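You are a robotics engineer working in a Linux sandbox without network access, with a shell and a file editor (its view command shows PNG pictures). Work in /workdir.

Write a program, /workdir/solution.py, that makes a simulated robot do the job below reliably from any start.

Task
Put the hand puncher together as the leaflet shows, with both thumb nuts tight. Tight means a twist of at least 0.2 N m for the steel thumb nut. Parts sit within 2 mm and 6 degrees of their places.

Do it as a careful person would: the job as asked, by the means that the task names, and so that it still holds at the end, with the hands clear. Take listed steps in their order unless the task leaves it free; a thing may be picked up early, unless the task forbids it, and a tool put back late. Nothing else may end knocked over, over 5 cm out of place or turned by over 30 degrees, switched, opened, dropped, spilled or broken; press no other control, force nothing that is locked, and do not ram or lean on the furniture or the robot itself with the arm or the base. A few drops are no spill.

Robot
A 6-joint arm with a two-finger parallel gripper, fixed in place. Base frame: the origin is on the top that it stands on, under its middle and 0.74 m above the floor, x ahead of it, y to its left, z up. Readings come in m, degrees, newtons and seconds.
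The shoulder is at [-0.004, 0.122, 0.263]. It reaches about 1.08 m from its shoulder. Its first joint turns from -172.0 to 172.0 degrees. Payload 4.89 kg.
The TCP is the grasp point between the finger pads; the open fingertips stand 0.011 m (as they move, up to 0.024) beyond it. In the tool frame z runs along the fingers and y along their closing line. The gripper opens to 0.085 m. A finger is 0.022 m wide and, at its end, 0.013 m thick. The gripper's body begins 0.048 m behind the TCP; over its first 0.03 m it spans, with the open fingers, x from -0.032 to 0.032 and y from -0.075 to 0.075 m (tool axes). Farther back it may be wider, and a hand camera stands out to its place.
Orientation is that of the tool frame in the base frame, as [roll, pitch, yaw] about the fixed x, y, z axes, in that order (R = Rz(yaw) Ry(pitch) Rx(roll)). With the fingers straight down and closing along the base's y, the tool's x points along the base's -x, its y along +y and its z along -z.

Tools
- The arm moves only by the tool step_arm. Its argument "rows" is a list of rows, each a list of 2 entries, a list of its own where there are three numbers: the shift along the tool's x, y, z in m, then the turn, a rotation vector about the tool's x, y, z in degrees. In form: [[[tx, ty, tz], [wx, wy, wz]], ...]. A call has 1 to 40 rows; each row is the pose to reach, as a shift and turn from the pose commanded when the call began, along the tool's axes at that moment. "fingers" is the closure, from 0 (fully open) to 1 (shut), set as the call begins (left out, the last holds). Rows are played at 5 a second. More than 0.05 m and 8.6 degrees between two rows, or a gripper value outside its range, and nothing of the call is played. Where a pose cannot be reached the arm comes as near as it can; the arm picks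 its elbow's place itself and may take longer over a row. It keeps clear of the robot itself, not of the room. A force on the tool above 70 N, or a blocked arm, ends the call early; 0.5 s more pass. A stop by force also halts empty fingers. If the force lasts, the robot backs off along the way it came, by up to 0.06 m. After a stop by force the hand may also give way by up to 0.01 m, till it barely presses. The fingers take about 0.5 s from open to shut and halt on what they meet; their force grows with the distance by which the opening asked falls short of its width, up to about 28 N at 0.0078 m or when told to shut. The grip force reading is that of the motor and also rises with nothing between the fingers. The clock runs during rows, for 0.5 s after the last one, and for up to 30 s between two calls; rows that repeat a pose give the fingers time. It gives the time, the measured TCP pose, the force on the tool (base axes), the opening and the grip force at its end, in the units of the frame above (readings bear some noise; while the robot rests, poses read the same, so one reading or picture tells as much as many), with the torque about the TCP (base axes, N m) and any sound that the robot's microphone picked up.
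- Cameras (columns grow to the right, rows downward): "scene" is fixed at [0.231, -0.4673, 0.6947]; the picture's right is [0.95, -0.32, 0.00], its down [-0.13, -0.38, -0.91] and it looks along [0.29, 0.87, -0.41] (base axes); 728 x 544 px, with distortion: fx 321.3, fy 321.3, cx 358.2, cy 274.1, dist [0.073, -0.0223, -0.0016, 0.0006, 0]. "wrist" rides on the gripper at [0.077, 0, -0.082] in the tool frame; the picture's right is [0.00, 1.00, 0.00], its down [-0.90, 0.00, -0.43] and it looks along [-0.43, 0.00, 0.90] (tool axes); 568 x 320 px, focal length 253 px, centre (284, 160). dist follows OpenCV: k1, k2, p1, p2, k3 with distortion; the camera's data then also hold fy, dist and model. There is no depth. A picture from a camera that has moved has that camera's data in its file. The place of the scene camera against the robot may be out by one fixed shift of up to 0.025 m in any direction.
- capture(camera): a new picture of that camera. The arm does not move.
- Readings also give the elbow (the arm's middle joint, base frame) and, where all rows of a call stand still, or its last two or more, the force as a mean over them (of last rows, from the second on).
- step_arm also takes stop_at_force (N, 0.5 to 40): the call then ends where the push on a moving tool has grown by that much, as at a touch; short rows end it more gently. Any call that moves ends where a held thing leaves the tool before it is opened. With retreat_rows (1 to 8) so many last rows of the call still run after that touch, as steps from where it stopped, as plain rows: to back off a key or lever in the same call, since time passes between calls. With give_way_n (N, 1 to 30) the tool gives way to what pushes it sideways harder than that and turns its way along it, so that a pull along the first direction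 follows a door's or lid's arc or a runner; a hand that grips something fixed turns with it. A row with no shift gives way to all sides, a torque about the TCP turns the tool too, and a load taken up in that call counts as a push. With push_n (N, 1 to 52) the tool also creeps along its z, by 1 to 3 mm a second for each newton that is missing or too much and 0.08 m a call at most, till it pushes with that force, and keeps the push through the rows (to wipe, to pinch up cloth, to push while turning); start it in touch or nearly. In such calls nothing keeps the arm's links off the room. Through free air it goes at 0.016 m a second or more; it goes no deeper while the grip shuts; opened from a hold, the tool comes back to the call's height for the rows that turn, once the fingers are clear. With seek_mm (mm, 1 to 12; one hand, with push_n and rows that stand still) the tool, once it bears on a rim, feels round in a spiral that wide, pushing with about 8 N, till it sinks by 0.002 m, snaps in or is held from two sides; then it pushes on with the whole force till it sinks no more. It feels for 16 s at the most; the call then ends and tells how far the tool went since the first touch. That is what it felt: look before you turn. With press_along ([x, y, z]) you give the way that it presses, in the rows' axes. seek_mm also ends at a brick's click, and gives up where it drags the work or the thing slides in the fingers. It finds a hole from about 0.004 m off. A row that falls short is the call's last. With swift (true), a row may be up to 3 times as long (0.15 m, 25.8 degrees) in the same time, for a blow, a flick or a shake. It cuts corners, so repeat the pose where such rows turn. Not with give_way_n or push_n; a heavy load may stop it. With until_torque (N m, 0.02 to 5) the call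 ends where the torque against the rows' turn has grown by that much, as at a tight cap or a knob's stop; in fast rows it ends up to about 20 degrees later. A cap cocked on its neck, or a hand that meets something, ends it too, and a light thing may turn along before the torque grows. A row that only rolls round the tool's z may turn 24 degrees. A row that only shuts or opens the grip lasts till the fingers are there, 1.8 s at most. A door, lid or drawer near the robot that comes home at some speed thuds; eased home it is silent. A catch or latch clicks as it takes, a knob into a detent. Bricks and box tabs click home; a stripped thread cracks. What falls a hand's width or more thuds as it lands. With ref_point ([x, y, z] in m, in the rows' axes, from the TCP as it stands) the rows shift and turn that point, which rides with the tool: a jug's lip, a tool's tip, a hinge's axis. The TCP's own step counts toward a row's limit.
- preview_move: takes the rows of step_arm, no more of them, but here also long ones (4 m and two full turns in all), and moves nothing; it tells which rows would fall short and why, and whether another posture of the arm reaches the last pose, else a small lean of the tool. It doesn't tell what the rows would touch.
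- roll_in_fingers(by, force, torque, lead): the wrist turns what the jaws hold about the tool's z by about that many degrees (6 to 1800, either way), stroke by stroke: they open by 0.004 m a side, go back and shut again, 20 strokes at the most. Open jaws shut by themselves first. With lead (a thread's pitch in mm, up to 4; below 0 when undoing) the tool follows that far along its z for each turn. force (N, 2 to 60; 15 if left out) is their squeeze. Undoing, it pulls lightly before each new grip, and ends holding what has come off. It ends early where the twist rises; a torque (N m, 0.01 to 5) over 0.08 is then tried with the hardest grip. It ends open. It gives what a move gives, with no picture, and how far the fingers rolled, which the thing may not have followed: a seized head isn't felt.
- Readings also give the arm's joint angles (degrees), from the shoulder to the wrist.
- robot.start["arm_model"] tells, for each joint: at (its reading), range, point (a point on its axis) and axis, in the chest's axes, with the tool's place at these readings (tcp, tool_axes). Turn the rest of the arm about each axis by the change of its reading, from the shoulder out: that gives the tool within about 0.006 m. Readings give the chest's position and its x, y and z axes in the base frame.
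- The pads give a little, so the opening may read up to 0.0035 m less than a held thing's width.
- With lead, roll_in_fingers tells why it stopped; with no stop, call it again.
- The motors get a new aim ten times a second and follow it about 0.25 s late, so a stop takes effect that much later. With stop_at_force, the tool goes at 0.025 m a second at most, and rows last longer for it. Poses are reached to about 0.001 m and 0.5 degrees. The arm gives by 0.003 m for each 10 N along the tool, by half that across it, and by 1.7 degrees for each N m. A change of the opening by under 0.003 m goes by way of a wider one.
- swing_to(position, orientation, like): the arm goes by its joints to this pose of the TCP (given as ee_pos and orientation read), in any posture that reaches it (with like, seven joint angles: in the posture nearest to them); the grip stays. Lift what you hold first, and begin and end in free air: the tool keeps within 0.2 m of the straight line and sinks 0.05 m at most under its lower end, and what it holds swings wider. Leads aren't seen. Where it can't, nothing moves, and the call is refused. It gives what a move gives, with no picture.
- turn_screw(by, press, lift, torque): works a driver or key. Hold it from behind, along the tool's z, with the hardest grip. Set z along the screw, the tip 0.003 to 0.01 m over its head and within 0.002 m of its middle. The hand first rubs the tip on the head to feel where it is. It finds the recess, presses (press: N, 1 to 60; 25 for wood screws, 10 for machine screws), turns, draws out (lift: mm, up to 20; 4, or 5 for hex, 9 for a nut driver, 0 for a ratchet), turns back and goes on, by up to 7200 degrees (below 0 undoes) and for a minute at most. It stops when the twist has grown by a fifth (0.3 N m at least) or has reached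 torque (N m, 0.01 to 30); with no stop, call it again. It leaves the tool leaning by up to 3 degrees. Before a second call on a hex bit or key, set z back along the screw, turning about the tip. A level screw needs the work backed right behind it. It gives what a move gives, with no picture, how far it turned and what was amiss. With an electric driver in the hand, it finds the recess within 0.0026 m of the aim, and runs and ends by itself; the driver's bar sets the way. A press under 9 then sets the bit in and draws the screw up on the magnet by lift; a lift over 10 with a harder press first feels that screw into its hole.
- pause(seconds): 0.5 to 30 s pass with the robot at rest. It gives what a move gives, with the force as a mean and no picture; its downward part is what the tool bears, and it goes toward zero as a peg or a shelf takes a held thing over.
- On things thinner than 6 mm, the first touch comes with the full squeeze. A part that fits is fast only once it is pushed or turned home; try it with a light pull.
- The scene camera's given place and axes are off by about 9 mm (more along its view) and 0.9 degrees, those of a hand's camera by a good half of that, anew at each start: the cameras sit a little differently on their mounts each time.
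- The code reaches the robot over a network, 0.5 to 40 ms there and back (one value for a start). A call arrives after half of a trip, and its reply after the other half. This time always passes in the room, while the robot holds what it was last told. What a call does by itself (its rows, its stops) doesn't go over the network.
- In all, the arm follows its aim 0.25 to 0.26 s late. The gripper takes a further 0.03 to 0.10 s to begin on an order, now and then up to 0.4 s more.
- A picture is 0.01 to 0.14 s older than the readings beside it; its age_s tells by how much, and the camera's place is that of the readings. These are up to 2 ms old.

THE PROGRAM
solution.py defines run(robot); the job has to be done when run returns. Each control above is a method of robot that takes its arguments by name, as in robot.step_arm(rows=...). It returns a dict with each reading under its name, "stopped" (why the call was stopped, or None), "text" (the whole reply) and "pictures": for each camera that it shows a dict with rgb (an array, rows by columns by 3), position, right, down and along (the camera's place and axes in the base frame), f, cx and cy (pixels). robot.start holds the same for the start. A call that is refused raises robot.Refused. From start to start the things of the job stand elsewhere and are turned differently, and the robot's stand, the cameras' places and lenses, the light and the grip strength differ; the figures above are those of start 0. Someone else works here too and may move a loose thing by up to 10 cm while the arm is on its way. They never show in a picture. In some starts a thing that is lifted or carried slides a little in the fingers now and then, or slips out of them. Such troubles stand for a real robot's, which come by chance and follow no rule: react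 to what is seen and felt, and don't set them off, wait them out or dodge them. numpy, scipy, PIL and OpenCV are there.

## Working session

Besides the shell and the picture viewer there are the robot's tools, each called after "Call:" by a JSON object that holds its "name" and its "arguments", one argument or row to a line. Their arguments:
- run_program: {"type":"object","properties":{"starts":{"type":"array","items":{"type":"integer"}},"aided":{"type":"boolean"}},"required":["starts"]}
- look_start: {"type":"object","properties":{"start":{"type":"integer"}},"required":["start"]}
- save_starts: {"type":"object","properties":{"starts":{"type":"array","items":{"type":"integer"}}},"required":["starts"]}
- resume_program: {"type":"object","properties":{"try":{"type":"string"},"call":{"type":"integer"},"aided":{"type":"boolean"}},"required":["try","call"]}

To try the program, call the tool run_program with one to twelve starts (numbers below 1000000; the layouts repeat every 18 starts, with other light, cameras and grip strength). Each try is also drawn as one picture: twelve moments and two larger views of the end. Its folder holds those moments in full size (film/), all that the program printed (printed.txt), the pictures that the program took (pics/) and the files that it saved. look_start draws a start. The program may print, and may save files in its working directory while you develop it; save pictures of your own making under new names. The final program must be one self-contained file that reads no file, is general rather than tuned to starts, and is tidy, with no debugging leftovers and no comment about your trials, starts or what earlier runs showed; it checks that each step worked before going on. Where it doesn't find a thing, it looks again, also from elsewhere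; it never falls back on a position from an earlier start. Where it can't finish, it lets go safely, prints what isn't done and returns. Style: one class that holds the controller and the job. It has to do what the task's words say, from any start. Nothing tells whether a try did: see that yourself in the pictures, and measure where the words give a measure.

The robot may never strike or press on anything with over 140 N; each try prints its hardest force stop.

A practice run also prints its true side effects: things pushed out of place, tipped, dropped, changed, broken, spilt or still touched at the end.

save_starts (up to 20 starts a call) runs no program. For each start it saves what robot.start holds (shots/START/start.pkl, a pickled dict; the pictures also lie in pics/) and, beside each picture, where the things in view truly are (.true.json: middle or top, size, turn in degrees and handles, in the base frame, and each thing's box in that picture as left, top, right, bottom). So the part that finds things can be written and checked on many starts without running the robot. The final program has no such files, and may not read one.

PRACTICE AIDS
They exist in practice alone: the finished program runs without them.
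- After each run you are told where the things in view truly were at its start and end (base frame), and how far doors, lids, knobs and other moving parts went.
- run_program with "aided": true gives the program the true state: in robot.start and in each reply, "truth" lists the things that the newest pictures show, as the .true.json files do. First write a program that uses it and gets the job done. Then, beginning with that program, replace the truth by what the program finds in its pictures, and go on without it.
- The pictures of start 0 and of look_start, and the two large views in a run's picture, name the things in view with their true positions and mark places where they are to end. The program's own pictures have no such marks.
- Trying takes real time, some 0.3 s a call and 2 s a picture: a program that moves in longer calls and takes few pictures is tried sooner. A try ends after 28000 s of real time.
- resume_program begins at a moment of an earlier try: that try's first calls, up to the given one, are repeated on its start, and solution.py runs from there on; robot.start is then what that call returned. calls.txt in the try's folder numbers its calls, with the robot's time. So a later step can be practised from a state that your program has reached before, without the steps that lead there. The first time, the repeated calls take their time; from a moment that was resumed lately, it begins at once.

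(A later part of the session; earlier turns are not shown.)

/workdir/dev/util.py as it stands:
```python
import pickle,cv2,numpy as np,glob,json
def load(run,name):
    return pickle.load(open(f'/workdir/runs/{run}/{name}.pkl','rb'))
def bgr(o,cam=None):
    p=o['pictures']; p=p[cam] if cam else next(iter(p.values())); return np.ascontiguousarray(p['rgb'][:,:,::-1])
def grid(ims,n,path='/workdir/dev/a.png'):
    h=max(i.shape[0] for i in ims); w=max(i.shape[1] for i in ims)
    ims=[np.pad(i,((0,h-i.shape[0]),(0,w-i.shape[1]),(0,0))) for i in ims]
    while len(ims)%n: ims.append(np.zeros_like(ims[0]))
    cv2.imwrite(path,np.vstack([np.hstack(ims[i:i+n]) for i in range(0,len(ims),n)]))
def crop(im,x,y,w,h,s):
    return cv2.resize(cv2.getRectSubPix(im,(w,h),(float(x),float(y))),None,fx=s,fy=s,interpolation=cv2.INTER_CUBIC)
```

```bash
cd /workdir; cut -c1-220 runs/047_start179/log.txt | head -150
```

```text
#9 14s overview base t0/0 d[2.8 -0.5 -0.1] y0.7, board 0.75 t0/0 d[3.6 3.1 -0.5] y0.5, leaflet 0.87 t0 at [ 868.26 -255.41  132.5 ] cpu1
#17 32s calibrate_camera [-1.35 -4.2  -3.35] [-0.07 -0.06  0.37] base t0/0 d[0.2 0.1 -0.1] y0.3 cpu0
#31 50s survey board 0.76 t0/0 d[-0.2 -0.0 -0.5] y0.1, leaflet 0.87 t0/0 d[2.4 -1.6 -0.5] y0.6, strip 0.84 t3/4 d[-0.8 -0.8 1.9] y-0.1, bar 0.82 t0/0 d[-0.3 -0.6 0.0] y-0.0, spring 0.84 t0/0 d[-0.2 -0.0 0.0], pin 0.76 t0
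#35 87s inspect die 0.85 t0/0 d[0.5 -1.1 -0.5] r0.62 cpu1
#37 91s strays 3 views  cpu0
#37 91s choose_grasp direct True lean 0 slant 0 open 36 cost 0.01 cpu0
#43 102s strays 1 views  cpu0
#45 103s see_held [ 0.47 -0.06 -0.62] [-0.02 -1.88 -0.  ] model: die t0/0 d[0.0 -0.3 -0.5] open 22.3 cpu0
#45 103s pick support 0.66 open 22.3 cpu0
#45 103s     route 2 7 11 11 11 29 29 35
#48 110s see_held [-0.13  0.03  1.3 ] [-0.   -1.11 -0.  ] model: die t0/0 d[0.7 -0.7 -0.3] open 22.3 cpu0
#48 110s locate_base support 0.98 base t0/0 d[0.2 0.0 -0.1] y0.4 cpu0
#52 125s     step_arm seek stopped in row 2: it sank and bears again, or is held from two sides;   [ 0.1 -1.2  0. ]
#54 131s     step_arm seek stopped in row 2: it sank and bears again, or is held from two sides;   [-0.4 -0.5  0.2]
#55 132s lower_into True [ 0.47 -1.09  1.91] cpu0
#62 141s locate_base support 0.93 base t0/0 d[0.2 -0.3 -0.1] y0.5 cpu0
#62 141s seated ok | support 0.69 colour 0.79 !!die t0/23 d[0.7 -1.1 -2.2] off [ 0.04 -0.79  0.93] cpu0
#66 148s inspect die 0.83 t0/0 d[-0.1 -1.8 -0.5] r0.90 cpu1
#68 151s strays 3 views  cpu0
#68 151s choose_grasp direct True lean 0 slant 0 open 36 cost 0.02 cpu0
#74 162s strays 1 views  cpu0
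#76 164s see_held [ 0.39 -0.12 -0.78] [-0.01 -2.97 -0.  ] model: die t0/0 d[0.2 -0.6 -0.6] open 21.6 cpu0
#76 164s pick support 0.66 open 21.6 cpu0
#76 164s     route 2 7 12 11 12 11 18 18 11 11 11 12 21 29 35
#80 177s see_held [ 0.61 -0.   -0.83] [-0.01  4.45  0.  ] model: die t0/0 d[0.9 -1.2 0.4] open 21.6 cpu0
#80 177s locate_base support 0.84 base t0/0 d[0.2 -0.2 -0.1] y0.3 cpu0
#83 184s lower_into True [ 0.4   0.16 -0.55] cpu0
#90 193s locate_base support 0.84 base t0/0 d[0.2 -0.2 -0.1] y0.3 cpu0
#90 193s seated ok | support 0.81 colour 0.75 die t1/0 d[-0.8 -0.3 -1.3] off [-0.42  0.33 -1.21] cpu0
#96 203s inspect strip 0.89 t4/4 d[0.2 -1.0 0.3] y-0.4 r1.09 cpu1
#98 206s strays 4 views  cpu0
#98 206s choose_grasp direct False lean 39 slant 42 open 36 cost 2.01 cpu1
#104 217s strays 1 views  cpu0
#106 219s see_held [ 0.51 -0.06 -1.89] [ 0.18 -0.51 -0.17] model: strip t4/4 d[-0.4 -0.5 0.3] y-0.5 open 22.2 cpu0
#106 219s pick support 0.83 open 22.2 cpu0
#106 219s     route 5 41 54 55 56 56 57 57 57 58 58 59 60 61 61 40 30
#111 237s set_down at [720.67 -89.56   0.65] tilt 0 low 0.5 cpu0
#118 247s inspect strip 0.92 t0/0 d[0.2 -1.1 -0.5] y0.0 r0.73 cpu1
#120 251s strays 4 views  cpu0
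#120 251s choose_grasp direct True lean 0 slant 0 open 36 cost 0.22 cpu0
#125 260s strays 1 views  cpu0
#127 262s see_held [-0.31 -0.11  0.12] [-0.04  0.53 -0.3 ] model: strip t0/0 d[-0.6 -0.1 -0.4] y-0.2 open 21.9 cpu0
#127 262s pick support 0.81 open 21.9 cpu0
#127 262s     route 5 43 72 72 72 72 72 72 72 72 72 72 70
#130 271s see_held [-0.2   0.01  1.17] [-0.02  0.76 -0.01] model: strip t0/0 d[0.3 -0.4 -0.1] y0.2 open 21.9 cpu0
#130 271s locate_base support 0.97 base t0/0 d[0.5 -0.2 -0.1] y0.3 cpu0
#134 284s lower_into True [-0.   -0.29 -0.02] cpu0
#141 294s locate_base support 0.91 base t0/0 d[0.3 0.2 -0.1] y0.3 cpu0
#141 294s seated ok | support 0.93 colour 0.79 strip t1/0 d[-0.4 -0.4 -0.3] y0.4 off [-0.14 -0.49  0.24] cpu0
#147 304s inspect bar 0.78 t0/0 d[-0.3 -0.3 0.0] y-0.0 r0.93 cpu1
#149 307s strays 4 views  cpu0
#149 307s choose_grasp direct True lean 0 slant 0 open 72 cost 0.31 cpu0
#155 320s strays 1 views  cpu0
#157 322s see_held [ 0.41 -0.26 -0.23] [-0.03  0.52 -0.3 ] model: bar t0/0 d[-0.3 -0.2 0.0] y-0.4 open 57.9 cpu0
#157 322s pick support 0.82 open 57.9 cpu0
#157 322s     route 14 53 68 68 68 68 68 69 69 69 69 69 70 70 70
#161 333s see_held [-0.22 -0.21 -0.05] [-0.05  0.39 -0.17] model: bar t0/0 d[-0.3 0.2 -0.5] y-0.7 open 57.9 cpu0
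#161 333s locate_base support 0.98 base t0/0 d[0.3 0.2 -0.1] y0.5 cpu0
#165 351s     step_arm seek stopped in row 2: it sank and bears again, or is held from two sides;   [ 0.5  0.1 -2.9]
#166 352s lower_into True [ 0.34 -0.07 -0.1 ] cpu0
#173 360s locate_base support 0.92 base t0/0 d[0.2 0.0 -0.1] y0.2 cpu0
#173 360s seated ok | support 0.83 colour 0.97 bar t0/0 d[-0.1 -0.7 0.7] y-0.4 off [ 0.47 -0.42  0.66] cpu0
#177 368s inspect nut 0.66 t0/0 d[-0.2 -0.9 -0.7] r0.69 cpu1
#179 371s strays 3 views  cpu0
#179 371s choose_grasp direct True lean 0 slant 0 open 41 cost 0.07 cpu0
#185 381s strays 1 views  cpu0
#187 382s see_held [ 0.4  -0.01 -0.75] [ 0.01  1.85 -0.  ] model: nut t0/1 d[0.1 -0.8 -0.6] open 26.4 cpu0
#187 382s pick support 0.55 open 26.4 cpu0
#187 382s     route 1 6 11 11 12 14 44 65 70
#190 391s see_held [-0.38 -0.    1.39] [-0.01  0.35  0.  ] model: nut t0/1 d[0.7 -0.9 -0.1] open 26.4 cpu0
#190 391s locate_base support 0.93 base t0/0 d[0.1 -0.1 -0.1] y0.6 cpu0
#194 400s     step_arm seek None  [-5.7 -1.8  3.5]
#195 401s lower_into True [-0.74  0.22  6.19] cpu0
#196 470s     roll_in_fingers  None 1080.0 [-0.7  0.5  0.1]
#197 546s     roll_in_fingers  the twist at the wrist rose to the torque asked for 980.0 [-1.  -0.1 -0.3]
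#203 553s locate_base support 0.88 base t0/0 d[1.3 -0.1 -0.1] y-0.1 cpu0
#203 553s seated ok | support 0.74 colour 0.94 nut t1/0 d[0.3 -0.2 1.0] off [-0.19  0.06  0.58] cpu0
#207 561s inspect nut 0.69 t0/0 d[0.6 -1.9 -0.7] r0.67 cpu1
#209 564s strays 3 views  cpu0
#209 564s choose_grasp direct True lean 0 slant 0 open 41 cost 0.06 cpu0
#214 573s strays 1 views  cpu0
#216 574s see_held [ 0.49 -0.    0.59] [ 0.   -5.66  0.  ] model: nut t0/0 d[-0.5 -0.8 -0.6] open 26.5 cpu0
#216 574s pick support 0.52 open 26.5 cpu0
#216 574s     route 1 9 12 12 11 12 12 13 43 62 70
#219 584s see_held [-0.41 -0.03  1.32] [-0.01  0.9   0.  ] model: nut t0/0 d[0.9 -1.8 -0.6] open 26.5 cpu0
#219 584s locate_base support 0.94 base t0/0 d[0.2 0.1 -0.1] y-0.1 cpu0
#223 594s     step_arm seek None  [-0.8 -0.5  3.2]
#224 595s lower_into True [ 0.42 -0.62  6.42] cpu0
#225 664s     roll_in_fingers  None 1070.0 [ 0.2 -0.2  0.6]
#226 722s     roll_in_fingers  None 864.0 [ 0.3 -0.4 -0.1]
#232 730s locate_base support 0.88 base t0/0 d[0.7 -0.7 -0.1] y0.6 cpu0
#232 730s seated ok | support 0.79 colour 0.92 nut t1/0 d[0.3 -1.2 0.6] off [ 0.22 -0.29  1.22] cpu0
#236 735s locate_base support 0.89 base t0/0 d[0.3 -0.8 -0.1] y0.5 cpu0
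#236 735s seated ok | support 0.77 colour 0.92 nut t0/0 d[-0.1 -1.2 0.3] off [-0.23 -0.71 -0.11] cpu0
#242 754s     roll_in_fingers  the twist at the wrist rose to the torque asked for 1.0 [ 0.3 -0.7 -0.2]
#243 765s     roll_in_fingers  the twist at the wrist rose to the torque asked for 2.0 [-0.3 -0.4  0.2]
#249 774s locate_base support 0.87 base t0/0 d[0.5 -0.9 -0.1] y0.1 cpu0
#249 774s seated ok | support 0.71 colour 0.86 nut t1/0 d[0.5 -0.9 1.0] off [-0.43 -0.03  0.58] cpu0
#253 779s locate_base support 0.87 base t0/0 d[0.4 -0.7 -0.1] y0.3 cpu0
#253 779s seated ok | support 0.74 colour 0.95 nut t2/0 d[-0.2 -0.0 -0.4] off [-0.34  0.71  0.21] cpu0
#259 811s     roll_in_fingers  the twist at the wrist rose to the torque asked for 134.0 [0.3 0.1 0.4]
#260 822s     roll_in_fingers  the twist at the wrist rose to the torque asked for 1.0 [0.5 0.3 0.4]
#266 829s locate_base support 0.85 base t0/0 d[0.4 -0.7 -0.1] y0.4 cpu0
#266 829s seated ok | support 0.77 colour 0.95 nut t1/0 d[1.0 -0.8 1.1] off [ 0.07 -0.15  0.8 ] cpu0
#270 836s inspect spring 0.86 t0/0 d[0.3 -0.1 -0.0] r0.82 cpu1
#272 839s strays 3 views  cpu0
#272 839s choose_grasp direct True lean 0 slant 0 open 33 cost 0.07 cpu0
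#278 850s strays 1 views  cpu0
#280 852s see_held [-2.31 -0.09  2.24] [-0.01 -1.59 -0.  ] model: spring t0/0 d[-0.2 0.5 -0.1] open 18.5 cpu0
#280 852s pick support 0.74 open 18.5 cpu0
#280 852s     route 11 19 31 29 11 11 11 21 51 62
#283 861s see_held [-1.4  -0.08  1.57] [-0.02 -0.29 -0.  ] model: spring t0/0 d[-0.1 0.5 -0.6] open 18.5 cpu0
#283 861s locate_base support 0.89 base t0/0 d[0.1 -1.1 -0.1] y0.3 cpu0
#286 868s lower_into True [-0.11  0.9  -0.46] cpu0
#293 876s locate_base support 0.89 base t0/0 d[0.5 -1.1 -0.1] y0.4 cpu0
#293 876s seated ok | support 0.86 colour 0.81 spring t2/0 d[0.9 -0.8 -0.7] off [ 0.18  0.32 -0.78] cpu0
#297 885s inspect spring 0.90 t0/0 d[-0.4 0.0 -0.0] r0.85 cpu1
#299 888s strays 3 views  cpu0
#299 888s choose_grasp direct True lean 3 slant 3 open 33 cost 0.58 cpu3
#305 902s strays 1 views  cpu0
#307 903s see_held [-1.48 -0.04  1.01] [-0.03 -1.36  0.  ] model: spring t0/0 d[-0.1 -0.1 -0.0] open 18.4 cpu0
#307 903s pick support 0.68 open 18.4 cpu0
#307 903s     route 3 18 20 20 20 11 12 11 11 40 56 62
#310 913s see_held [-1.57 -0.02  1.18] [-0.02 -0.51  0.  ] model: spring t0/1 d[0.4 0.7 -0.4] open 18.4 cpu0
#310 913s locate_base support 0.82 base t0/0 d[0.0 -0.9 -0.1] y0.6 cpu0
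#313 920s lower_into True [-0.17  0.21 -0.32] cpu0
#320 929s locate_base support 0.87 base t0/0 d[-0.3 -0.8 -0.1] y0.5 cpu0
#320 929s seated ok | support 0.86 colour 0.79 spring t1/0 d[-0.2 0.1 -0.5] off [-0.21 -0.83 -0.53] cpu0
#324 936s inspect pin 0.73 t0/0 d[-0.2 -0.7 -0.0] r0.75 cpu2
#326 940s strays 3 views  cpu0
#326 940s choose_grasp direct True lean 0 slant 0 open 42 cost 0.06 cpu0
#332 950s strays 1 views  cpu0
#334 951s see_held [-1.68 -0.04  2.1 ] [-0.02  0.35  0.  ] model: pin t0/0 d[-0.4 -0.6 -0.0] open 28.2 cpu0
#334 951s pick support 0.63 open 28.2 cpu0
#334 951s     route 10 15 22 11 11 12 42 72 78
#337 960s see_held [-1.67 -0.01  1.82] [ 0.01  1.15 -0.  ] model: pin t0/0 d[0.0 -0.3 -0.6] open 28.2 cpu0
#337 960s locate_base support 0.88 base t0/0 d[0.2 -1.1 -0.1] y0.6 cpu0
#341 973s     step_arm seek stopped in row 2: it sank and bears again, or is held from two sides;   [ 0.5 -0.1  2.1]
#342 974s lower_into True [-0.08 -0.12 -0.06] cpu0
#349 984s locate_base support 0.93 base t0/0 d[-0.0 -1.3 -0.1] y0.5 cpu0
#349 984s seated ok | support 0.81 colour 0.79 pin t2/0 d[-0.1 -0.0 -0.5] off [ 1.07  1.11 -0.6 ] cpu0
#353 990s inspect pin 0.76 t0/0 d[-0.1 -0.3 0.3] r0.96 cpu1
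#355 994s strays 3 views  cpu0
#355 994s choose_grasp direct True lean 0 slant 0 open 42 cost 0.01 cpu0
#361 1005s strays 1 views  cpu0
#363 1006s see_held [ 0.7  -0.06 -2.03] [ 0.01 -0.62  0.  ] model: pin t0/0 d[-0.5 -0.1 0.3] open 27.6 cpu0
#363 1006s pick support 0.67 open 27.6 cpu0
#363 1006s     route 1 6 11 11 11 11 11 12 11 11 11 11 11 22 52 78
#367 1021s see_held [-0.47 -0.03  1.19] [ 0.05  1.58 -0.  ] model: pin t0/0 d[0.3 -0.3 -0.1] open 27.6 cpu0
#367 1021s locate_base support 0.80 base t0/0 d[0.0 -0.7 -0.1] y0.6 cpu0
```

```bash
cd /workdir; cat src/50_job.py
```

```text
# ---------------------------------------------------------------- the robot and its job

HIGH = 0.4
THREAD_PITCH = 1.25 * MM
TIGHT_TORQUES = (0.3, 0.26, 0.23, 0.21)  # N m; the lower ones serve where the pads slip before the first is reached
LONGEST_SLIDE = 0.009
MOST_STALLS = 7
SWEEPS = ((0, 0), (0.08, 120), (-0.08, -120), (0, 60))  # each with its shift to the side and the camera's turn
ANYWHERE = grid(np.arange(0.0, 1.25, 0.01), np.arange(-1.1, 0.9, 0.01), [0.0])


class Setback(Exception):
    """A step did not work as planned."""


class Assembler:
    """Controls the robot, keeps track of where things are, and does the job."""

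    def __init__(self, robot):
        self.robot = robot
        self.read(robot.start)
        self.mount_error = np.zeros(6)
        self.calibrated = False
        self.cloth = self.table = self.board = self.base = self.held = None
        self.scenery, self.loose, self.failed_grasps = [], [], []
        self.slots = empty_slots()

    # ---- moving

    def read(self, reply):
        self.p = np.array(reply["ee_pos"])
        self.R = Rotation.from_euler("xyz", reply["orientation"], degrees=True).as_matrix()
        self.pose = self.p, self.R
        self.opening = reply["opening"]
        return reply["stopped"]

    def call(self, control, **arguments):
        """Runs one of the robot's controls; returns why it stopped early, if it did."""
        try:
            stopped = self.read(getattr(self.robot, control)(**arguments))
        except self.robot.Refused as refusal:
            raise Setback(f"{control} was refused: {refusal}") from refusal
        if self.held and self.opening < self.held.width / 2:
            kind, self.held = self.held.kind, None
            raise Setback(f"the {kind} is no longer in the fingers")
        return stopped

    def play(self, poses, **options):
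        """Sends the tool through the poses; returns why it stopped early, if it did."""
        while poses:
            if norm(poses[0][0] - self.p) > 0.035 or norm(turn_vector(self.R.T @ poses[0][1])) > 6:
                poses = between(self.pose, poses[0]) + poses[1:]
            turned = [norm(turn_vector(self.R.T @ R)) > 150 for _, R in poses[:39]] + [True]
            count = turned.index(True) + 1
            rows = [[((p - self.p) @ self.R).tolist(), turn_vector(self.R.T @ R).tolist()] for p, R in poses[:count]]
            stopped = self.call("step_arm", rows=rows, **options)
            if stopped:
                return stopped
            poses = poses[count:]

    def move(self, poses):
        """Goes through free air along the poses."""
        stopped = self.play(poses)
        if stopped or norm(poses[-1][0] - self.p) > 0.015:
            raise Setback(stopped or "the arm fell short of its aim")

    def go_straight(self, pose, step):
        self.move(between(self.pose, pose, step) + [pose])

    def travel(self, pose):
        """Goes to a pose by a way that is clear of all known things."""
        poses = route(self.pose, pose, self.opening, self.things(), self.held, self.table)
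        if not poses:
            raise Setback("there is no clear way for the arm")
        self.move(poses)

    def settle(self, pose):
        """Removes the error that a long move leaves."""
        for _ in range(2):
            if norm(pose[0] - self.p) > 0.4 * MM or norm(turn_vector(self.R.T @ pose[1])) > 0.3:
                self.go_straight(pose, 0.003)

    def feel(self, target, force, step):
        """Shifts the tool toward a point until it meets something; returns how far it is from the point."""
        shares = spread(0, 1, step / max(norm(target - self.p), step))[1:]
        self.play([shifted(self.pose, t * (target - self.p)) for t in shares], stop_at_force=force)
        return norm(target - self.p)

    def set_fingers(self, opening):
        self.play([self.pose] * 2, fingers=float(np.clip(1 - opening / FULL_OPENING, 0, 1)))

    def release(self):
        """Opens a little and leaves upward."""
        width, self.held = self.opening, None
        self.set_fingers(width + RELEASE_GAP + 1.5 * MM)
        self.rise(0.045)

    def rise(self, height):
        self.go_straight(lifted(self.pose, self.p[2] + height), 0.015)

    # ---- looking

    def fitted(self):
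        return [slot for slot in self.slots if slot.filled]

    def to_fit(self):
        return [slot for slot in self.slots if not slot.filled]

    def in_place(self, slot):
        return carried(slot, self.base.p, self.base.R)

    def assembly(self):
        return members(self.base, self.fitted()) if self.base else []

    def things(self):
        return self.scenery + self.loose + self.assembly()

    def look(self):
        view = prepare(self.robot.capture(camera="wrist")["pictures"]["wrist"], self.opening, *self.pose)
        mount(view, self.mount_error, 4 if self.calibrated else 12)
        if self.cloth is None:
            self.cloth = cloth_tone([view])
        classify(view, self.cloth)
        return view

    def look_down(self, way, radius):
        self.travel((radius * along(way) + HIGH * UP, tool_axes(way)))
        return self.look()

    def look_at(self, target, reach, earlier=(), facing=None):
        """A view of the target, or none if the arm cannot get there."""
        place = plan_view(target, reach, self.pose, self.things(), earlier, facing)
        if not place:
            return []
        self.travel(place.pose)
        return [self.look()]

    def look_round(self, target, reach, count):
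        """Views of the target from different sides."""
        if self.opening < FULL_OPENING - 0.005:
            self.set_fingers(FULL_OPENING)
        views = []
        for _ in range(count):
            views += self.look_at(target, reach, views)
        if not views:
            raise Setback("there is no place to look from")
        return views

    # ---- finding things

    def take_stock(self, sweeps):
        """Finds out anew where everything is and which parts are in place."""
        self.set_fingers(FULL_OPENING)
        views = self.overview()
        if self.calibrated:
            self.review_all()
        else:
            self.calibrate_camera(views)
        self.survey(views, sweeps)

    def overview(self):
        """Finds the base, the board and the leaflet from high up."""
        if not self.scenery:
            self.rise(HIGH - self.p[2])
            self.go_straight((0.5 * along(heading(self.p) / 2) + HIGH * UP, self.R), 0.04)
        views = []
        for way in (heading(self.base.p) if self.base else -15, 20, -55, 60):
            views.append(self.look_down(way, 0.42))
            if self.find_base(views):
                break
        else:
            raise Setback("the base is nowhere to be seen")
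        views += [self.look_down(heading(self.base.p), radius) for radius in (0.6, 0.82)]
        self.cloth = cloth_tone(views[-3:-1])
        for view in views:
            classify(view, self.cloth)
        self.find_scenery(views)
        return views

    def find_base(self, views):
        """Seeks the base in the views; tells whether it is there."""
        found = find_large("base", views, None, [], ANYWHERE)
        guesses = [centred("base", found.R @ turn(UP, yaw), centre(found)) for yaw in (0, 180)] if found else []
        bases = [fit(guess, views, [], RESTING, riders=self.fitted()) for guess in guesses + self.assembly()[:1]]
        scores = [support(members(base, self.fitted()), views, []) for base in bases]
        if bases and max(scores) > CONVINCING or found and found.score > 0.3:
            self.base = bases[np.argmax(scores)]
            return True

    def find_scenery(self, views):
        """The board and the leaflet that faces it; whatever stands beside the leaflet is kept clear of as a whole."""
        self.table, found = map_table(views), []
        places = ANYWHERE[within(self.table.hull, ANYWHERE)]
        for kind in ("board", "leaflet"):
            thing = find_large(kind, views, None, found + self.assembly(), places, *found, last_seen=self.scenery)
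            if not thing or thing.score < 0.3:
                raise Setback(f"the {kind} is nowhere to be seen")
            found.append(thing)
        self.board, leaflet = found
        self.scenery = [self.board, leaflet, body("clutter", leaflet.R, leaflet.p)]

    def calibrate_camera(self, far_views):
        """Finds how the camera sits on its mount, from views all round the bare base."""
        views = []
        for way, reach in ((-135, 0.16), (-45, 0.2), (45, 0.16), (135, 0.2)):
            views += self.look_at(self.base.p + 0.018 * UP, reach, facing=heading(self.base.p) + way)
        blue = [Record(**{**vars(view), "tensor": edge_tensor(cv2.GaussianBlur(view.colour["blue"], (0, 0), 1.5))})
                for view in views]
        rough, error = calibrate(self.base, blue, self.mount_error, (24, 18, 12, 8, 6))
        results = []
        for yaw in (0, 180):
            guess = centred("base", rough.R @ turn(UP, yaw), centre(rough))
            base, fine = calibrate(guess, views, error, (6, 4, 3, 2, 1.5))
            results.append((support([base], views, []), base, fine))
        score, base, error = max(results, key=lambda result: result[0])
        if len(views) < 3 or score < 0.65:
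            raise Setback("the views of the base do not agree")
        self.base, self.mount_error = calibrate(base, views + far_views, error, (3, 2, 1.5, 1.2, 1, 1, 1))
        self.calibrated = True
        for view in far_views:
            mount(view, self.mount_error)

    def survey(self, far_views, sweeps):
        """Finds the loose parts by so many sweeps along the table, and by more while some are missing or in doubt."""
        wanted = Counter(slot.kind for slot in self.to_fit())
        way = unit((self.board.p - self.base.p) * FLAT)
        length = norm(self.board.p - self.base.p)
        views = []
        for count, (side, spin) in enumerate(SWEEPS, 1):
            for step in spread(-0.1, length + 0.2, 0.13):
                target = self.base.p + step * way + side * np.cross(UP, way)
                views += self.look_at(target, 0.28, facing=heading(way) + spin)
            if count < min(sweeps, len(SWEEPS)):
                continue
            self.find_scenery(far_views + views)
            known = self.scenery + self.assembly()
            large = []
            for kind in ("strip", "bar"):
                part = wanted[kind] and find_large(kind, views + far_views[-1:], self.table, known + large, ANYWHERE)
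                if part and part.score > CONVINCING:
                    large.append(part)
            small = {kind: count for kind, count in wanted.items() if SHAPES[kind].round}
            self.loose = large + find_small(small, views, self.table, known + large)
            self.table = map_table(far_views + views, self.loose)
            if sum(part.score > CERTAIN for part in self.loose) == len(self.to_fit()):
                return

    def inspect(self, part):
        """Looks closely at a loose part; notes how it truly lies and keeps the views of it."""
        views = self.look_round(thickest(part), 0.15, 2) if part.shape.round else self.look_round(centre(part), 0.2, 3)
        others = without(self.things(), part)
        if part.shape.round:
            found = find_round(part.kind, clues(part.kind, views, self.table, others), others, thickest(part), 0.024)
        else:
            found = find_large(part.kind, views, self.table, others, ANYWHERE[norm(ANYWHERE - part.p * FLAT) < 0.03])
        if not found or found.score < CONVINCING:
            raise Setback(f"the {part.kind} is not where it was")
        if part.kind == "nut" and wrong_way_up(found, views):
            found = flipped(found)
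        part.R, part.p, part.score, part.views = found.R, found.p, found.score, views

    def strays(self, part, views, limit):
        """The loose parts besides the given one whose presence in the views is under the limit."""
        return [other for other in without(self.loose, part)
                if presence(other, views, without(self.things(), other)) < limit]

    def size_up(self, part):
        """Inspects a part that is to be carried, and whatever seems to have been moved along its way to the base."""
        self.inspect(part)
        for other in self.strays(part, part.views + self.look_at((part.p + self.base.p) / 2, 0.33), 0.36):
            self.inspect(other)

    def locate_base(self, views, riders, in_front):
        """Follows the small shifts of the base, which slides when a part is pushed home."""
        others = self.scenery + self.loose + [in_front]
        base = fit(self.base, views, others, stiffness([1, 1, 0.03], [0.03, 0.03, 1]), riders=riders)
        if support(members(base, riders), views, others, unseen=1) < CONVINCING:
            raise Setback("the base is not where it was")
        self.base = base

    def seated(self, slot, views):
        """The part as it sits in its place, or None; a nut may sit anywhere on its stud."""
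        planned = self.in_place(slot)
        others = self.scenery + members(self.base, without(self.fitted(), slot))
        play = 0.008 if slot.kind == "nut" else 0
        guesses = [body(slot.kind, planned.R, planned.p + rise * UP) for rise in np.linspace(0, play, 5 if play else 1)]
        part = max((fit(guess, views, others, stiffness(2, 2), (3, 2, 1.5, 1, 1)) for guess in guesses),
                   key=lambda part: support([part], views, others))
        part.rise = part.p[2] - planned.p[2]
        colour_share = colour_shares(part, clues(slot.kind, views, None, []))[0]
        shown = support([part], views, others) > 0.55 and colour_share > 0.2
        aside = norm((thickest(part) - thickest(planned) if part.shape.round else part.p - planned.p) * FLAT)
        if shown and aside < 2 * MM and -2 * MM < part.rise < play + 2 * MM and tilt(part) < 6:
            return part

    def review(self, slot):
        """Checks from two sides whether a place holds its part, and returns the part if so."""
        believed, slot.filled = slot.filled, True
        try:
            views = self.look_round(centre(self.in_place(slot)), 0.17, 2)
        finally:
            slot.filled = believed
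        self.locate_base(views, without(self.fitted(), slot), self.in_place(slot))
        part = self.seated(slot, views)
        slot.filled, slot.tight = bool(part), bool(part) and slot.tight
        return part

    def review_all(self):
        """Checks the places of the parts that show, and those that are to be filled next."""
        next_kinds = [slot.kind for slot in self.to_fit()[:1]]
        for slot in self.slots[::-1]:
            if (slot.filled or slot.kind in next_kinds) and not any(covers(upper, slot) for upper in self.fitted()):
                self.review(slot)

    # ---- handling parts

    def way_down(self, slopes, things):
        """A planner that puts a held part on bare cloth between the base and the board."""
        spots = free_spots(self.table, self.base.p + 0.2 * unit(self.board.p - self.base.p), things)
        return partial(plan_set_down, slopes=slopes, spots=spots, table=self.table, things=things)

    def choose_grasp(self, part, slot):
        """A grasp that serves to fit the part; failing that, one to put it down more handily."""
        others, spec = without(self.things(), part), GRIPS[part.kind]
        if slot and (part.kind in ("strip", "bar", "pin") or tilt(part) < 1):
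            goal = self.in_place(slot)
            grasp = plan_grasp(part, self.pose, spec.steepest, spec.lowest,
                               partial(plan_insertion, goal=goal, things=others), others, self.failed_grasps)
            if grasp:
                return grasp, True
        for slopes in STANCES[part.kind]:
            grasp = plan_grasp(part, self.pose, 180, -1 if slopes == LYING else 2.5 * MM,
                               self.way_down(slopes, others), others, self.failed_grasps)
            if grasp:
                return grasp, False
        return None, False

    def pick(self, part, grasp):
        """Takes a part as planned; the grasp counts as failed until the part is in the fingers."""
        others = without(self.things(), part)
        self.failed_grasps.append(grasp.pose)
        self.set_fingers(grasp.opening)
        before = shifted(grasp.pose, -APPROACH * grasp.R[:, 2])
        self.travel(before)
        self.settle(before)
        if self.feel(grasp.pose[0], 6, 0.004) > 0.004:
            raise Setback(f"something is in the way to the {part.kind}")
        view = self.look()
        ties = stiffness([2, 2, 0.1], [0.1, 0.1, 2]) if tilt(part) % 179 < 1 else stiffness(1, 2)
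        seen = fit(grasp.part, [view] + part.views, others, ties, (3, 2, 1.5, 1, 1))
        if support([seen], [view], others) < 0.3:
            raise Setback(f"the {part.kind} is not between the fingers")
        if self.strays(part, [view], 0.24):
            raise Setback(f"something near the {part.kind} has been moved")
        self.set_fingers(0)
        if not min(grasp.width, grasp.spec.width) - 0.004 < self.opening < grasp.width + 0.005:
            raise Setback(f"the fingers did not close on the {part.kind}")
        self.held = gripped(seen, grasp.spec, self.pose, self.opening)
        self.loose = without(self.loose, part)
        self.failed_grasps.pop()
        self.held.first_seen = self.see_held(self.look())

    def see_held(self, view):
        """The held part in the tool frame, as a view shows it."""
        ties = stiffness([2, 0.2, 2], [0.3, 3, 0.3], self.R)
        fits = [fit(carried(self.held, self.p + rise * MM * UP, self.R), [view], [], ties) for rise in (0, -2, 2)]
        return relative(max(fits, key=lambda part: support([part], [view], [])), *self.pose)

    def set_down(self):
        """Puts the held part on bare cloth and returns it as it should lie."""
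        for slopes in STANCES[self.held.kind]:
            place = self.way_down(slopes, self.things())(self.held, self.pose)
            if place:
                break
        else:
            raise Setback(f"there is no room to put the {self.held.kind} down")
        self.travel(shifted(place.pose, (SKIM if self.held.shape.round else 0.03) * UP))
        if self.feel(place.pose[0] - 0.004 * UP, 3, 0.002) > 0.015:
            elsewhere = norm(self.table.cells - place.spot) > 0.04 + self.held.shape.size[0] / 2
            self.table.cells = self.table.cells[elsewhere]
            raise Setback(f"something lies where the {self.held.kind} was to be put down")
        part = carried(self.held, *self.pose)
        self.loose.append(part)
        self.release()
        return part

    def make_room(self, part):
        """Helps a part that cannot be grasped: rakes it in if it lies far out, else moves a close neighbour."""
        def gap(other):
            return distance(skin(other), part).min()

        neighbours = sorted((other for other in without(self.loose, part) if gap(other) < 0.06), key=gap)
        if not (self.rake_in(part) or any(self.move_aside(other) for other in neighbours)):
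            raise Setback(f"the {part.kind} cannot be grasped as it lies")

    def move_aside(self, part):
        """Puts a part on a roomy spot of the cloth; tells whether it could be grasped."""
        self.size_up(part)
        grasp, _ = self.choose_grasp(part, None)
        if grasp:
            self.pick(part, grasp)
            self.set_down()
        return bool(grasp)

    def gather(self):
        """Fetches the small parts from the edge of the arm's reach, while the strip is still free to rake with."""
        for part in [part for part in self.loose if part.shape.round and norm(centre(part)) > FAR]:
            for _ in range(3):
                if self.move_aside(part) or not self.rake_in(part):
                    break

    def rake_in(self, part):
        """Draws a small part nearer that lies far out, with the strip as a hook; tells whether that could be tried."""
        strips = [other for other in self.loose if other.kind == "strip"]
        if not (strips and part.shape.round and norm(centre(part)) > FAR):
            return False
        strip = strips[0]
        others = without(self.things(), strip, part)
        strokes = rake_strokes(part, others)
        if not strokes:
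            return False
        self.size_up(strip)
        way_to_rake = partial(plan_rake, part=part, strokes=strokes, things=others)
        grasp = plan_grasp(strip, self.pose, 180, 2.5 * MM, way_to_rake, others + [part], self.failed_grasps)
        if not grasp:
            return False
        self.pick(strip, grasp)
        plan = way_to_rake(self.held, self.pose)
        if plan:
            self.travel(shifted(plan.pose, 0.04 * UP))
            if self.feel(plan.pose[0], 3, 0.002) < 0.01:
                self.feel(self.p + plan.shift, 8, 0.003)
                part.p = part.p + (self.p - plan.pose[0]) * FLAT
        self.set_down()
        return True

    def insert(self, slot):
        """Carries the held part to its place and lowers it in; tells whether it went all the way."""
        for _ in range(2):
            plan = plan_insertion(self.held, self.pose, self.in_place(slot), self.things())
            if not plan:
                return False
            self.travel(shifted(plan.pose, (slot.depth + 0.016) * UP))
            if self.feel(plan.pose[0] + (slot.depth + LONGEST_SLIDE) * UP, 5, 0.004) > 0.006:
                raise Setback(f"something is in the way of the {slot.kind}")
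            view = self.look()
            seen = self.see_held(view)
            if min(norm(turn_vector(seen.R.T @ before.R)) for before in (self.held, self.held.first_seen)) > 6:
                return False
            self.locate_base([view], self.fitted(), carried(self.held, *self.pose))
            goal = self.in_place(slot)
            if self.held.shape.round:
                goal.R = plan.pose[1] @ self.held.R
            end = holding(self.held, goal)
            if self.lower_into(slot, end):
                return True
            self.feel(np.r_[self.p[:2], end[0][2] + slot.depth + 0.016], 15, 0.003)
        return False

    def lower_into(self, slot, end):
        """Feels down to the end pose, and round for the opening where the part comes to bear too early.

        A part that has sunk in the fingers is home early: it is then hemmed in, or has gone most of a long way.
        """
        self.settle(shifted(end, (slot.depth + LONGEST_SLIDE) * UP))
        before, hemmed_in = np.inf, False
        for attempt in range(4):
            self.feel(np.r_[(self.p if attempt else end[0])[:2], end[0][2] - 0.003], 4, MM)
            short = self.p[2] - end[0][2]
            if slot.kind == "nut":
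                home = (attempt or short < slot.depth - 1.2 * MM) and self.start_thread()
            else:
                stays = before - short < 1.5 * MM and short < LONGEST_SLIDE
                home = short < 1.3 * MM or stays and (hemmed_in or slot.depth > 2 * LONGEST_SLIDE)
            if home:
                return True
            if attempt < 3:
                before = short
                hemmed_in = self.play([self.pose] * 2, push_n=6, seek_mm=3, press_along=(-UP @ self.R).tolist())
        return False

    def start_thread(self):
        """Gives the held nut a first turn on its stud; tells whether it then stands a light pull."""
        def spin(degrees, **options):
            rows = [[[0, 0, 0], [0, 0, step]] for step in np.linspace(0, degrees, 14)[1:].tolist()]
            self.call("step_arm", rows=rows, ref_point=(self.held.p * FLAT).tolist(), **options)

        roll = posture(*self.pose).roll
        spin(FIRST_TURN, push_n=4)
        if self.feel(self.p + 0.005 * UP, 7, MM) > 0.0035:
            return True
        spin(roll - posture(*self.pose).roll)
        return False

    def twist(self, degrees, torque):
        """Turns the nut between the jaws; tells whether its twist reached the torque on the way."""
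        stopped = self.call("roll_in_fingers", by=degrees, force=15, torque=torque, lead=THREAD_PITCH / MM)
        if self.opening < GRIPS["nut"].width / 2:
            raise Setback("the nut is not between the jaws")
        return "torque asked for" in (stopped or "")

    def screw_down(self, slot):
        """Turns a nut till it bears, or till the fingertips are about to touch the bar; tells whether it bears."""
        self.held = None
        for _ in range(6):
            room = self.p[2] - finger_depth(GRIPS["nut"].width) - self.in_place(slot).p[2] - 0.8 * MM
            if room < 0.1 * MM:
                break
            if self.twist(min(360 * room / THREAD_PITCH, 1800), TIGHT_TORQUES[-1]):
                return True
        return False

    def install(self, slot):
        """Brings a part to its place, by way of the cloth if it cannot be fitted as it lies."""
        parts = [part for part in self.loose if part.kind == slot.kind]
        if not parts:
            raise Setback(f"no loose {slot.kind} was found")
        part = min(parts, key=lambda part: norm(part.p - self.base.p))
        for _ in range(6):
            self.size_up(part)
            grasp, direct = self.choose_grasp(part, slot)
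            if not grasp:
                self.make_room(part)
                continue
            self.pick(part, grasp)
            if direct and self.insert(slot):
                slot.filled = True
                if slot.kind == "nut":
                    self.screw_down(slot)
                    self.rise(0.045)
                else:
                    self.release()
                if not self.review(slot):
                    raise Setback(f"the {slot.kind} does not sit in its place")
                return
            part = self.set_down()
        raise Setback(f"the {slot.kind} does not go into its place")

    def tighten(self, slot):
        """Tries the twist of a nut on its stud once more, and checks that it has come down on the bar."""
        nut = self.review(slot)
        if not nut:
            raise Setback("a nut is not on its stud")
        nut = body("nut", np.eye(3), self.in_place(slot).p + max(nut.rise, 0) * UP)
        others = self.scenery + self.loose + members(self.base, without(self.fitted(), slot))
        grasp = plan_grasp(nut, self.pose, 1, GRIPS["nut"].lowest, lambda held, start: Record(cost=0), others)
        if not grasp:
            raise Setback("a nut cannot be reached")
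        self.set_fingers(grasp.opening)
        self.travel(shifted(grasp.pose, 0.025 * UP))
        if self.feel(grasp.pose[0], 6, 0.003) > 0.004:
            raise Setback("something is in the way to a nut")
        self.settle(grasp.pose)
        twisted = self.screw_down(slot) and any(self.twist(90, torque) for torque in TIGHT_TORQUES)
        self.rise(0.045)
        nut = self.review(slot)
        slot.tight = bool(twisted and nut and nut.rise < 3 * MM)
        if not slot.tight:
            raise Setback("a nut did not come tight")

    # ---- the job

    def assemble(self):
        """Fits the parts in the leaflet's order, tightens the nuts before the springs go in, and checks the whole."""
        for slot in self.slots:
            if slot.kind == "spring":
                for nut in self.slots:
                    if nut.kind == "nut" and not nut.tight:
                        self.tighten(nut)
            if not slot.filled:
                if slot.kind == "strip":
                    self.gather()
                self.install(slot)
        self.review_all()
        if self.undone():
            raise Setback("a part has left its place")

    def let_go(self):
        """Leaves the hand empty, open and above the parts."""
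        try:
            if self.held:
                self.set_down()
        except Setback as setback:
            print(f"Setback: {setback}.")
        if self.held:
            self.feel(self.p * FLAT, 3, 0.003)
        if self.held or self.p[2] < 0.12:
            self.release()

    def undone(self):
        return ([f"fit a {slot.kind}" for slot in self.to_fit()]
                + ["tighten a nut" for slot in self.slots if slot.kind == "nut" and not slot.tight])

    def run(self):
        """Does the job; after a setback it takes stock and goes on, until too many in a row bring no progress."""
        stalls, fewest = 0, len(self.undone())
        while stalls < MOST_STALLS:
            try:
                self.let_go()
                self.take_stock(sweeps=1 + stalls)
                self.assemble()
                break
            except (Setback, ValueError) as setback:  # the latter comes of pictures that show too little to work with
                print(f"Setback: {setback}.")
                left = len(self.undone())
                stalls, fewest = 1 if left < fewest else stalls + 1, min(left, fewest)
        try:
            self.let_go()
            self.look_down(heading(self.p), 0.5)
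        except (Setback, ValueError) as setback:
            print(f"The hand could not withdraw: {setback}.")
        left = self.undone()
        print(f"Not done: {', '.join(left)}." if left else "The hand puncher is assembled and both nuts are tight.")


def run(robot):
    Assembler(robot).run()
```

```bash
cd /workdir; cat dev/lib.py dev/tap.py dev/pics.py; ls runs/047_start179 | head -30
```

```text
import glob,pickle,sys,os
sys.path.insert(0,'/workdir/dev')
from util import *
exec(compile(''.join(open(f).read() for f in sorted(glob.glob('/workdir/src/*.py'))),'/workdir/dev/all.py','exec'))
open('/workdir/dev/all.py','w').write(''.join(open(f).read() for f in sorted(glob.glob('/workdir/src/*.py'))))
from util import grid as tile
exec('def grid(*axes):\n    return np.stack(np.meshgrid(*axes, indexing="ij"), -1).reshape(-1, len(axes))')
np.set_printoptions(precision=3, suppress=True, linewidth=170)
STARTS=[0,1,2,3,4,5,7,9,10,11,14,16]
NAMES={'hand punch base':'base','stop strip':'strip','guide bar':'bar','punch die':'die','rubber spring':'spring','punch pin':'pin','steel thumb nut':'nut','punch parts board':'board','leaflet':'leaflet'}
def dataset(s,run='007'):
    V={};T={}
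    for f in sorted(glob.glob(f'/workdir/runs/{run}_start{s}/*.pkl')):
        n=os.path.basename(f)[:-4]; o=pickle.load(open(f,'rb'))
        for t in o.get('truth',[]):
            if t['name'] in NAMES: T[(t['name'],tuple(np.round(t['centre'],2)))]=t
        if 'wrist' in o['pictures']:
            st=o['state']; v=prepare(o['pictures']['wrist'],st['opening'],np.array(st['ee_pos']),Rotation.from_euler('xyz',st['orientation'],degrees=True).as_matrix()); v.name=n; mount(v,np.zeros(6),12); V[n]=v
    B=[]
    for t in T.values():
        k=NAMES[t['name']]
        if k in SHAPES: b=centred(k,turn(UP,t['yaw']),np.array(t['centre'])); b.tilt=t['tilt']; b.t=t; B.append(b)
    return V,B
def draw(v,things,s=2,around=None,size=(120,120),mask=False,occl=True):
    im=cv2.resize(np.ascontiguousarray(v.rgb[:,:,::-1]),None,fx=s,fy=s,interpolation=cv2.INTER_CUBIC)
    if mask:
        c,_=cv2.findContours(cv2.resize(v.free,None,fx=s,fy=s,interpolation=0),cv2.RETR_LIST,cv2.CHAIN_APPROX_NONE); cv2.drawContours(im,c,-1,(255,255,0),1)
    for t in things:
        for a in seen_edges(v,t,[o for o in things if o is not t] if occl else [])[1]: cv2.circle(im,tuple((((a+.5)*s-.5)*16).astype(int)),14,(0,255,0),-1,cv2.LINE_AA,4)
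    if around is not None:
        u=(project(v,around)+.5)*s; im=cv2.getRectSubPix(im,(int(size[0]*s),int(size[1]*s)),(float(round(u[0]))+.5,float(round(u[1]))+.5))
    return im
class Fake:
    Refused=KeyError
    start=dict(ee_pos=[.6,0,.15],orientation=[180,0,180],opening=.085,stopped=None)
def restore(path):
    a=Assembler(Fake()); d=pickle.load(open(path,'rb')); vars(a).update(d)
    a.board=[t for t in a.scenery if t.kind=='board'][0]
    for t in a.loose+a.scenery+a.slots+[a.base]: t.shape=SHAPES[t.kind]
    return a
def blame(pose,opening,things,held=None):
    return ' '.join('%s %.1f'%(n,1000*c) for n,c in [('table',clearance(pose,opening,[],held))]+[(t.kind,clearance(pose,opening,[t],held,-1)) for t in things] if c<.004)
def loadv(run,n,err=None,cloth=None):
    o=pickle.load(open(f'/workdir/runs/{run}/v{n:03d}.pkl','rb')); st=o['state']
    v=prepare(o['pictures']['wrist'],st['opening'],np.array(st['ee_pos']),Rotation.from_euler('xyz',st['orientation'],degrees=True).as_matrix())
    v.n=n; v.truth=[t for t in o.get('truth',[]) if t['name'] in NAMES]
    mount(v,np.zeros(6) if err is None else err,12 if err is None else 4)
    if cloth is not None: classify(v,cloth)
    return v
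def nums(run,pre='v'): return sorted(int(os.path.basename(f)[len(pre):-4]) for f in glob.glob(f'/workdir/runs/{run}/{pre}[0-9]*.pkl'))
def state(run,n):
    s=[k for k in nums(run,'state') if k<=n] or nums(run,'state')[:1]
    return restore(f'/workdir/runs/{run}/state{s[-1]:03d}.pkl')
def truthof(v,kind): return [centred(kind,turn(UP,t['yaw']),np.array(t['centre'])) for t in v.truth if NAMES[t['name']]==kind]


# ================================================================ development wrapper
import pickle, time, traceback, builtins
np.set_printoptions(precision=2, suppress=True, linewidth=200)
NAMES={'hand punch base':'base','stop strip':'strip','guide bar':'bar','punch die':'die','rubber spring':'spring','punch pin':'pin','steel thumb nut':'nut','punch parts board':'board','leaflet':'leaflet'}
LOG=open('log.txt','w')
class Tap:
    def __init__(s,r): s.r=r; s.start=r.start; s.Refused=r.Refused; s.n=0; s.state=r.start; s.truth=[]; s.T=[]
    def __getattr__(s,name):
        def f(**kw):
            o=getattr(s.r,name)(**kw); s.n+=1
            if name=='capture':
                pickle.dump(dict(o,state={k:v for k,v in s.state.items() if k!='pictures'}),open('v%03d.pkl'%s.n,'wb'))
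                s.truth=[t for t in o.get('truth',[]) if t['name'] in NAMES]
                s.T=[t for t in s.T if not any(u['name']==t['name'] and norm(np.array(u['centre'])-t['centre'])<.015 for u in s.truth)]+s.truth
            elif 'ee_pos' in o:
                s.state=o
                if name!='step_arm' or 'push_n' in kw or (o['stopped'] and 'stop_at_force' not in kw):
                    log('   ',name,'seek' if 'push_n' in kw else '',str(o['stopped'])[:70],o.get('fingers rolled',''),np.array(o['ft_force']))
                snd=[l[:90] for l in o['text'].split('\n') if l.strip() and not l.startswith(('time_s','ee_pos','orient','ft_force','wrist_t','opening','grip_f','joint','elbow','chest','stopped','fingers rolled','mean','ft_','truth','the twist','strokes','the tool went','stops so far'))]
                if snd: log('    SOUND',snd)
            return o
        return f
def log(*x): builtins.print('#%d %.0fs'%(TAP.n,TAP.state['time_s']),*x,file=LOG,flush=True)
def print(*x): log('PRINT',*x); builtins.print(*x)
def versus(t,fresh=False):
    if t is None: return 'None'
    c=[u for u in (TAP.truth if fresh else TAP.T) if NAMES[u['name']]==t.kind]; s='%s%s t%.0f'%(t.kind,' %.2f'%t.score if hasattr(t,'score') else '',tilt(t))
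    if not c: return s+' at %s'%(centre(t)*1000)
    u=min(c,key=lambda u:norm(np.array(u['centre'])-centre(t))); d=(centre(t)-u['centre'])*1000
    return '%s%s/%d d[%.1f %.1f %.1f]%s'%('!!' if norm(d)>5 or abs(tilt(t)-u['tilt'])>6 else '',s,u['tilt'],*d,'' if t.shape.round else ' y%.1f'%wrap(heading(t.R[:,0])-u['yaw']))
def hook(name,after):
    old=getattr(Assembler,name)
    def new(self,*a,**k):
        t=time.process_time(); r=old(self,*a,**k)
        try: log(name,after(self,r,*a,**k),'cpu%.0f'%(time.process_time()-t))
        except Exception: log(name,traceback.format_exc())
        return r
    setattr(Assembler,name,new)
_support=support; LAST=[]
def support(g,v,o,**k):
    r=_support(g,v,o,**k); LAST[:]=[r,g]; return r
def snapshot(s,name):
    pickle.dump({k:([Record(**{a:b for a,b in vars(t).items() if a not in('views','shape','first_seen','terms')}) for t in v] if isinstance(v,list) else v) for k,v in vars(s).items() if k not in('robot','held','failed_grasps') and (k!='table' or name=='state')},open('%s%03d.pkl'%(name,TAP.n),'wb')); return ''
hook('overview',lambda s,r:', '.join(versus(t) for t in [s.base]+s.scenery[:2]))
hook('calibrate_camera',lambda s,r,v:'%s %s %s'%(s.mount_error[:3]*1000,np.degrees(s.mount_error[3:]),versus(s.base)))
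hook('survey',lambda s,r,*a:snapshot(s,'state')+', '.join(versus(t) for t in s.scenery[:2]+s.loose))
hook('inspect',lambda s,r,p:snapshot(s,'state')+versus(p)+' r%.2f'%norm(p.p))
hook('strays',lambda s,r,p,v,l:'%d views '%len(v)+' '.join('STRAY '+versus(t,True) for t in r))
hook('choose_grasp',lambda s,r,*a:r[0] and 'direct %s lean %.0f slant %.0f open %.0f cost %.2f'%(r[1],angle(r[0].R[:,2],-UP),angle(r[0].R[:,2],-r[0].part.R[:,2]),r[0].opening*1000,r[0].cost))
hook('pick',lambda s,r,p,g:'support %.2f open %.1f'%(LAST[0],s.opening*1000))
hook('see_held',lambda s,r,v:'%s %s model: %s open %.1f'%(departure(r,s.held)[:3]*1000,np.degrees(departure(r,s.held)[3:]),versus(carried(s.held,*s.pose),True),s.opening*1000))
hook('locate_base',lambda s,r,*a:'support %.2f %s'%(LAST[0],versus(s.base)))
hook('seated',lambda s,r,sl,v:'%s | support %.2f colour %.2f %s off %s'%(r and 'ok',LAST[0],colour_shares(LAST[1][0],clues(sl.kind,v,None,[]))[0],versus(LAST[1][0]),(LAST[1][0].p-s.in_place(sl).p)*1000))
hook('lower_into',lambda s,r,sl,e:'%s %s'%(r,(s.p-e[0])*1000))
hook('set_down',lambda s,r:'at %s tilt %.0f low %.1f'%(r.p*1000,tilt(r),skin(r)[:,2].min()*1000))
_feel=Assembler.feel
def feel(self,target,force,step):
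    r=_feel(self,target,force,step)
    if force==6 and r>.0025: log('    blocked %.1f'%(r*1000),TAP.state['stopped'] and TAP.state['stopped'][:60],np.array(TAP.state['ft_force']))
    return r
Assembler.feel=feel
def run(robot):
    global TAP
    TAP=Tap(robot)
    try: Assembler(TAP).run()
    except Exception: log(traceback.format_exc()); raise
_route=route
def route(start,end,opening,things,held,table):
    r=_route(start,end,opening,things,held,table)
    if held: log('    route',r and ' '.join('%.0f'%(1000*skin(carried(held,*q))[:,2].min()) for q in r[::3]))
    return r
import sys,glob,cv2,numpy as np
def pics(run):
    caps=[int(l.split()[0]) for l in open(f'/workdir/runs/{run}/calls.txt') if 'capture' in l]
    fs=sorted((f for f in glob.glob(f'/workdir/runs/{run}/pics/*_wrist.png') if not f.endswith('/000_wrist.png')),key=lambda f:int(f.split('/')[-1].split('_')[0]))
    return dict(zip(caps,fs))
if __name__=='__main__':
    ims=[]
    for a in sys.argv[1:]:
        run,ns=a.split(':'); P=pics(run)
        for n in ns.split(','):
            k=min(P,key=lambda k:abs(k-int(n))); im=cv2.imread(P[k]); cv2.putText(im,'%s #%d'%(run[-3:],k),(4,16),0,.5,(0,255,255),1); ims.append(im)
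    while len(ims)%2: ims.append(ims[0]*0)
    cv2.imwrite('/workdir/dev/a.png',np.vstack([np.hstack(ims[i:i+2]) for i in range(0,len(ims),2)]))
calls.txt
film
film.png
log.txt
pics
printed.txt
solution.py
state031.pkl
state035.pkl
state066.pkl
state096.pkl
state118.pkl
state147.pkl
state177.pkl
state207.pkl
state270.pkl
state297.pkl
state324.pkl
state353.pkl
v005.pkl
v007.pkl
v009.pkl
v011.pkl
v013.pkl
v015.pkl
v017.pkl
v019.pkl
v021.pkl
v023.pkl
v025.pkl
```

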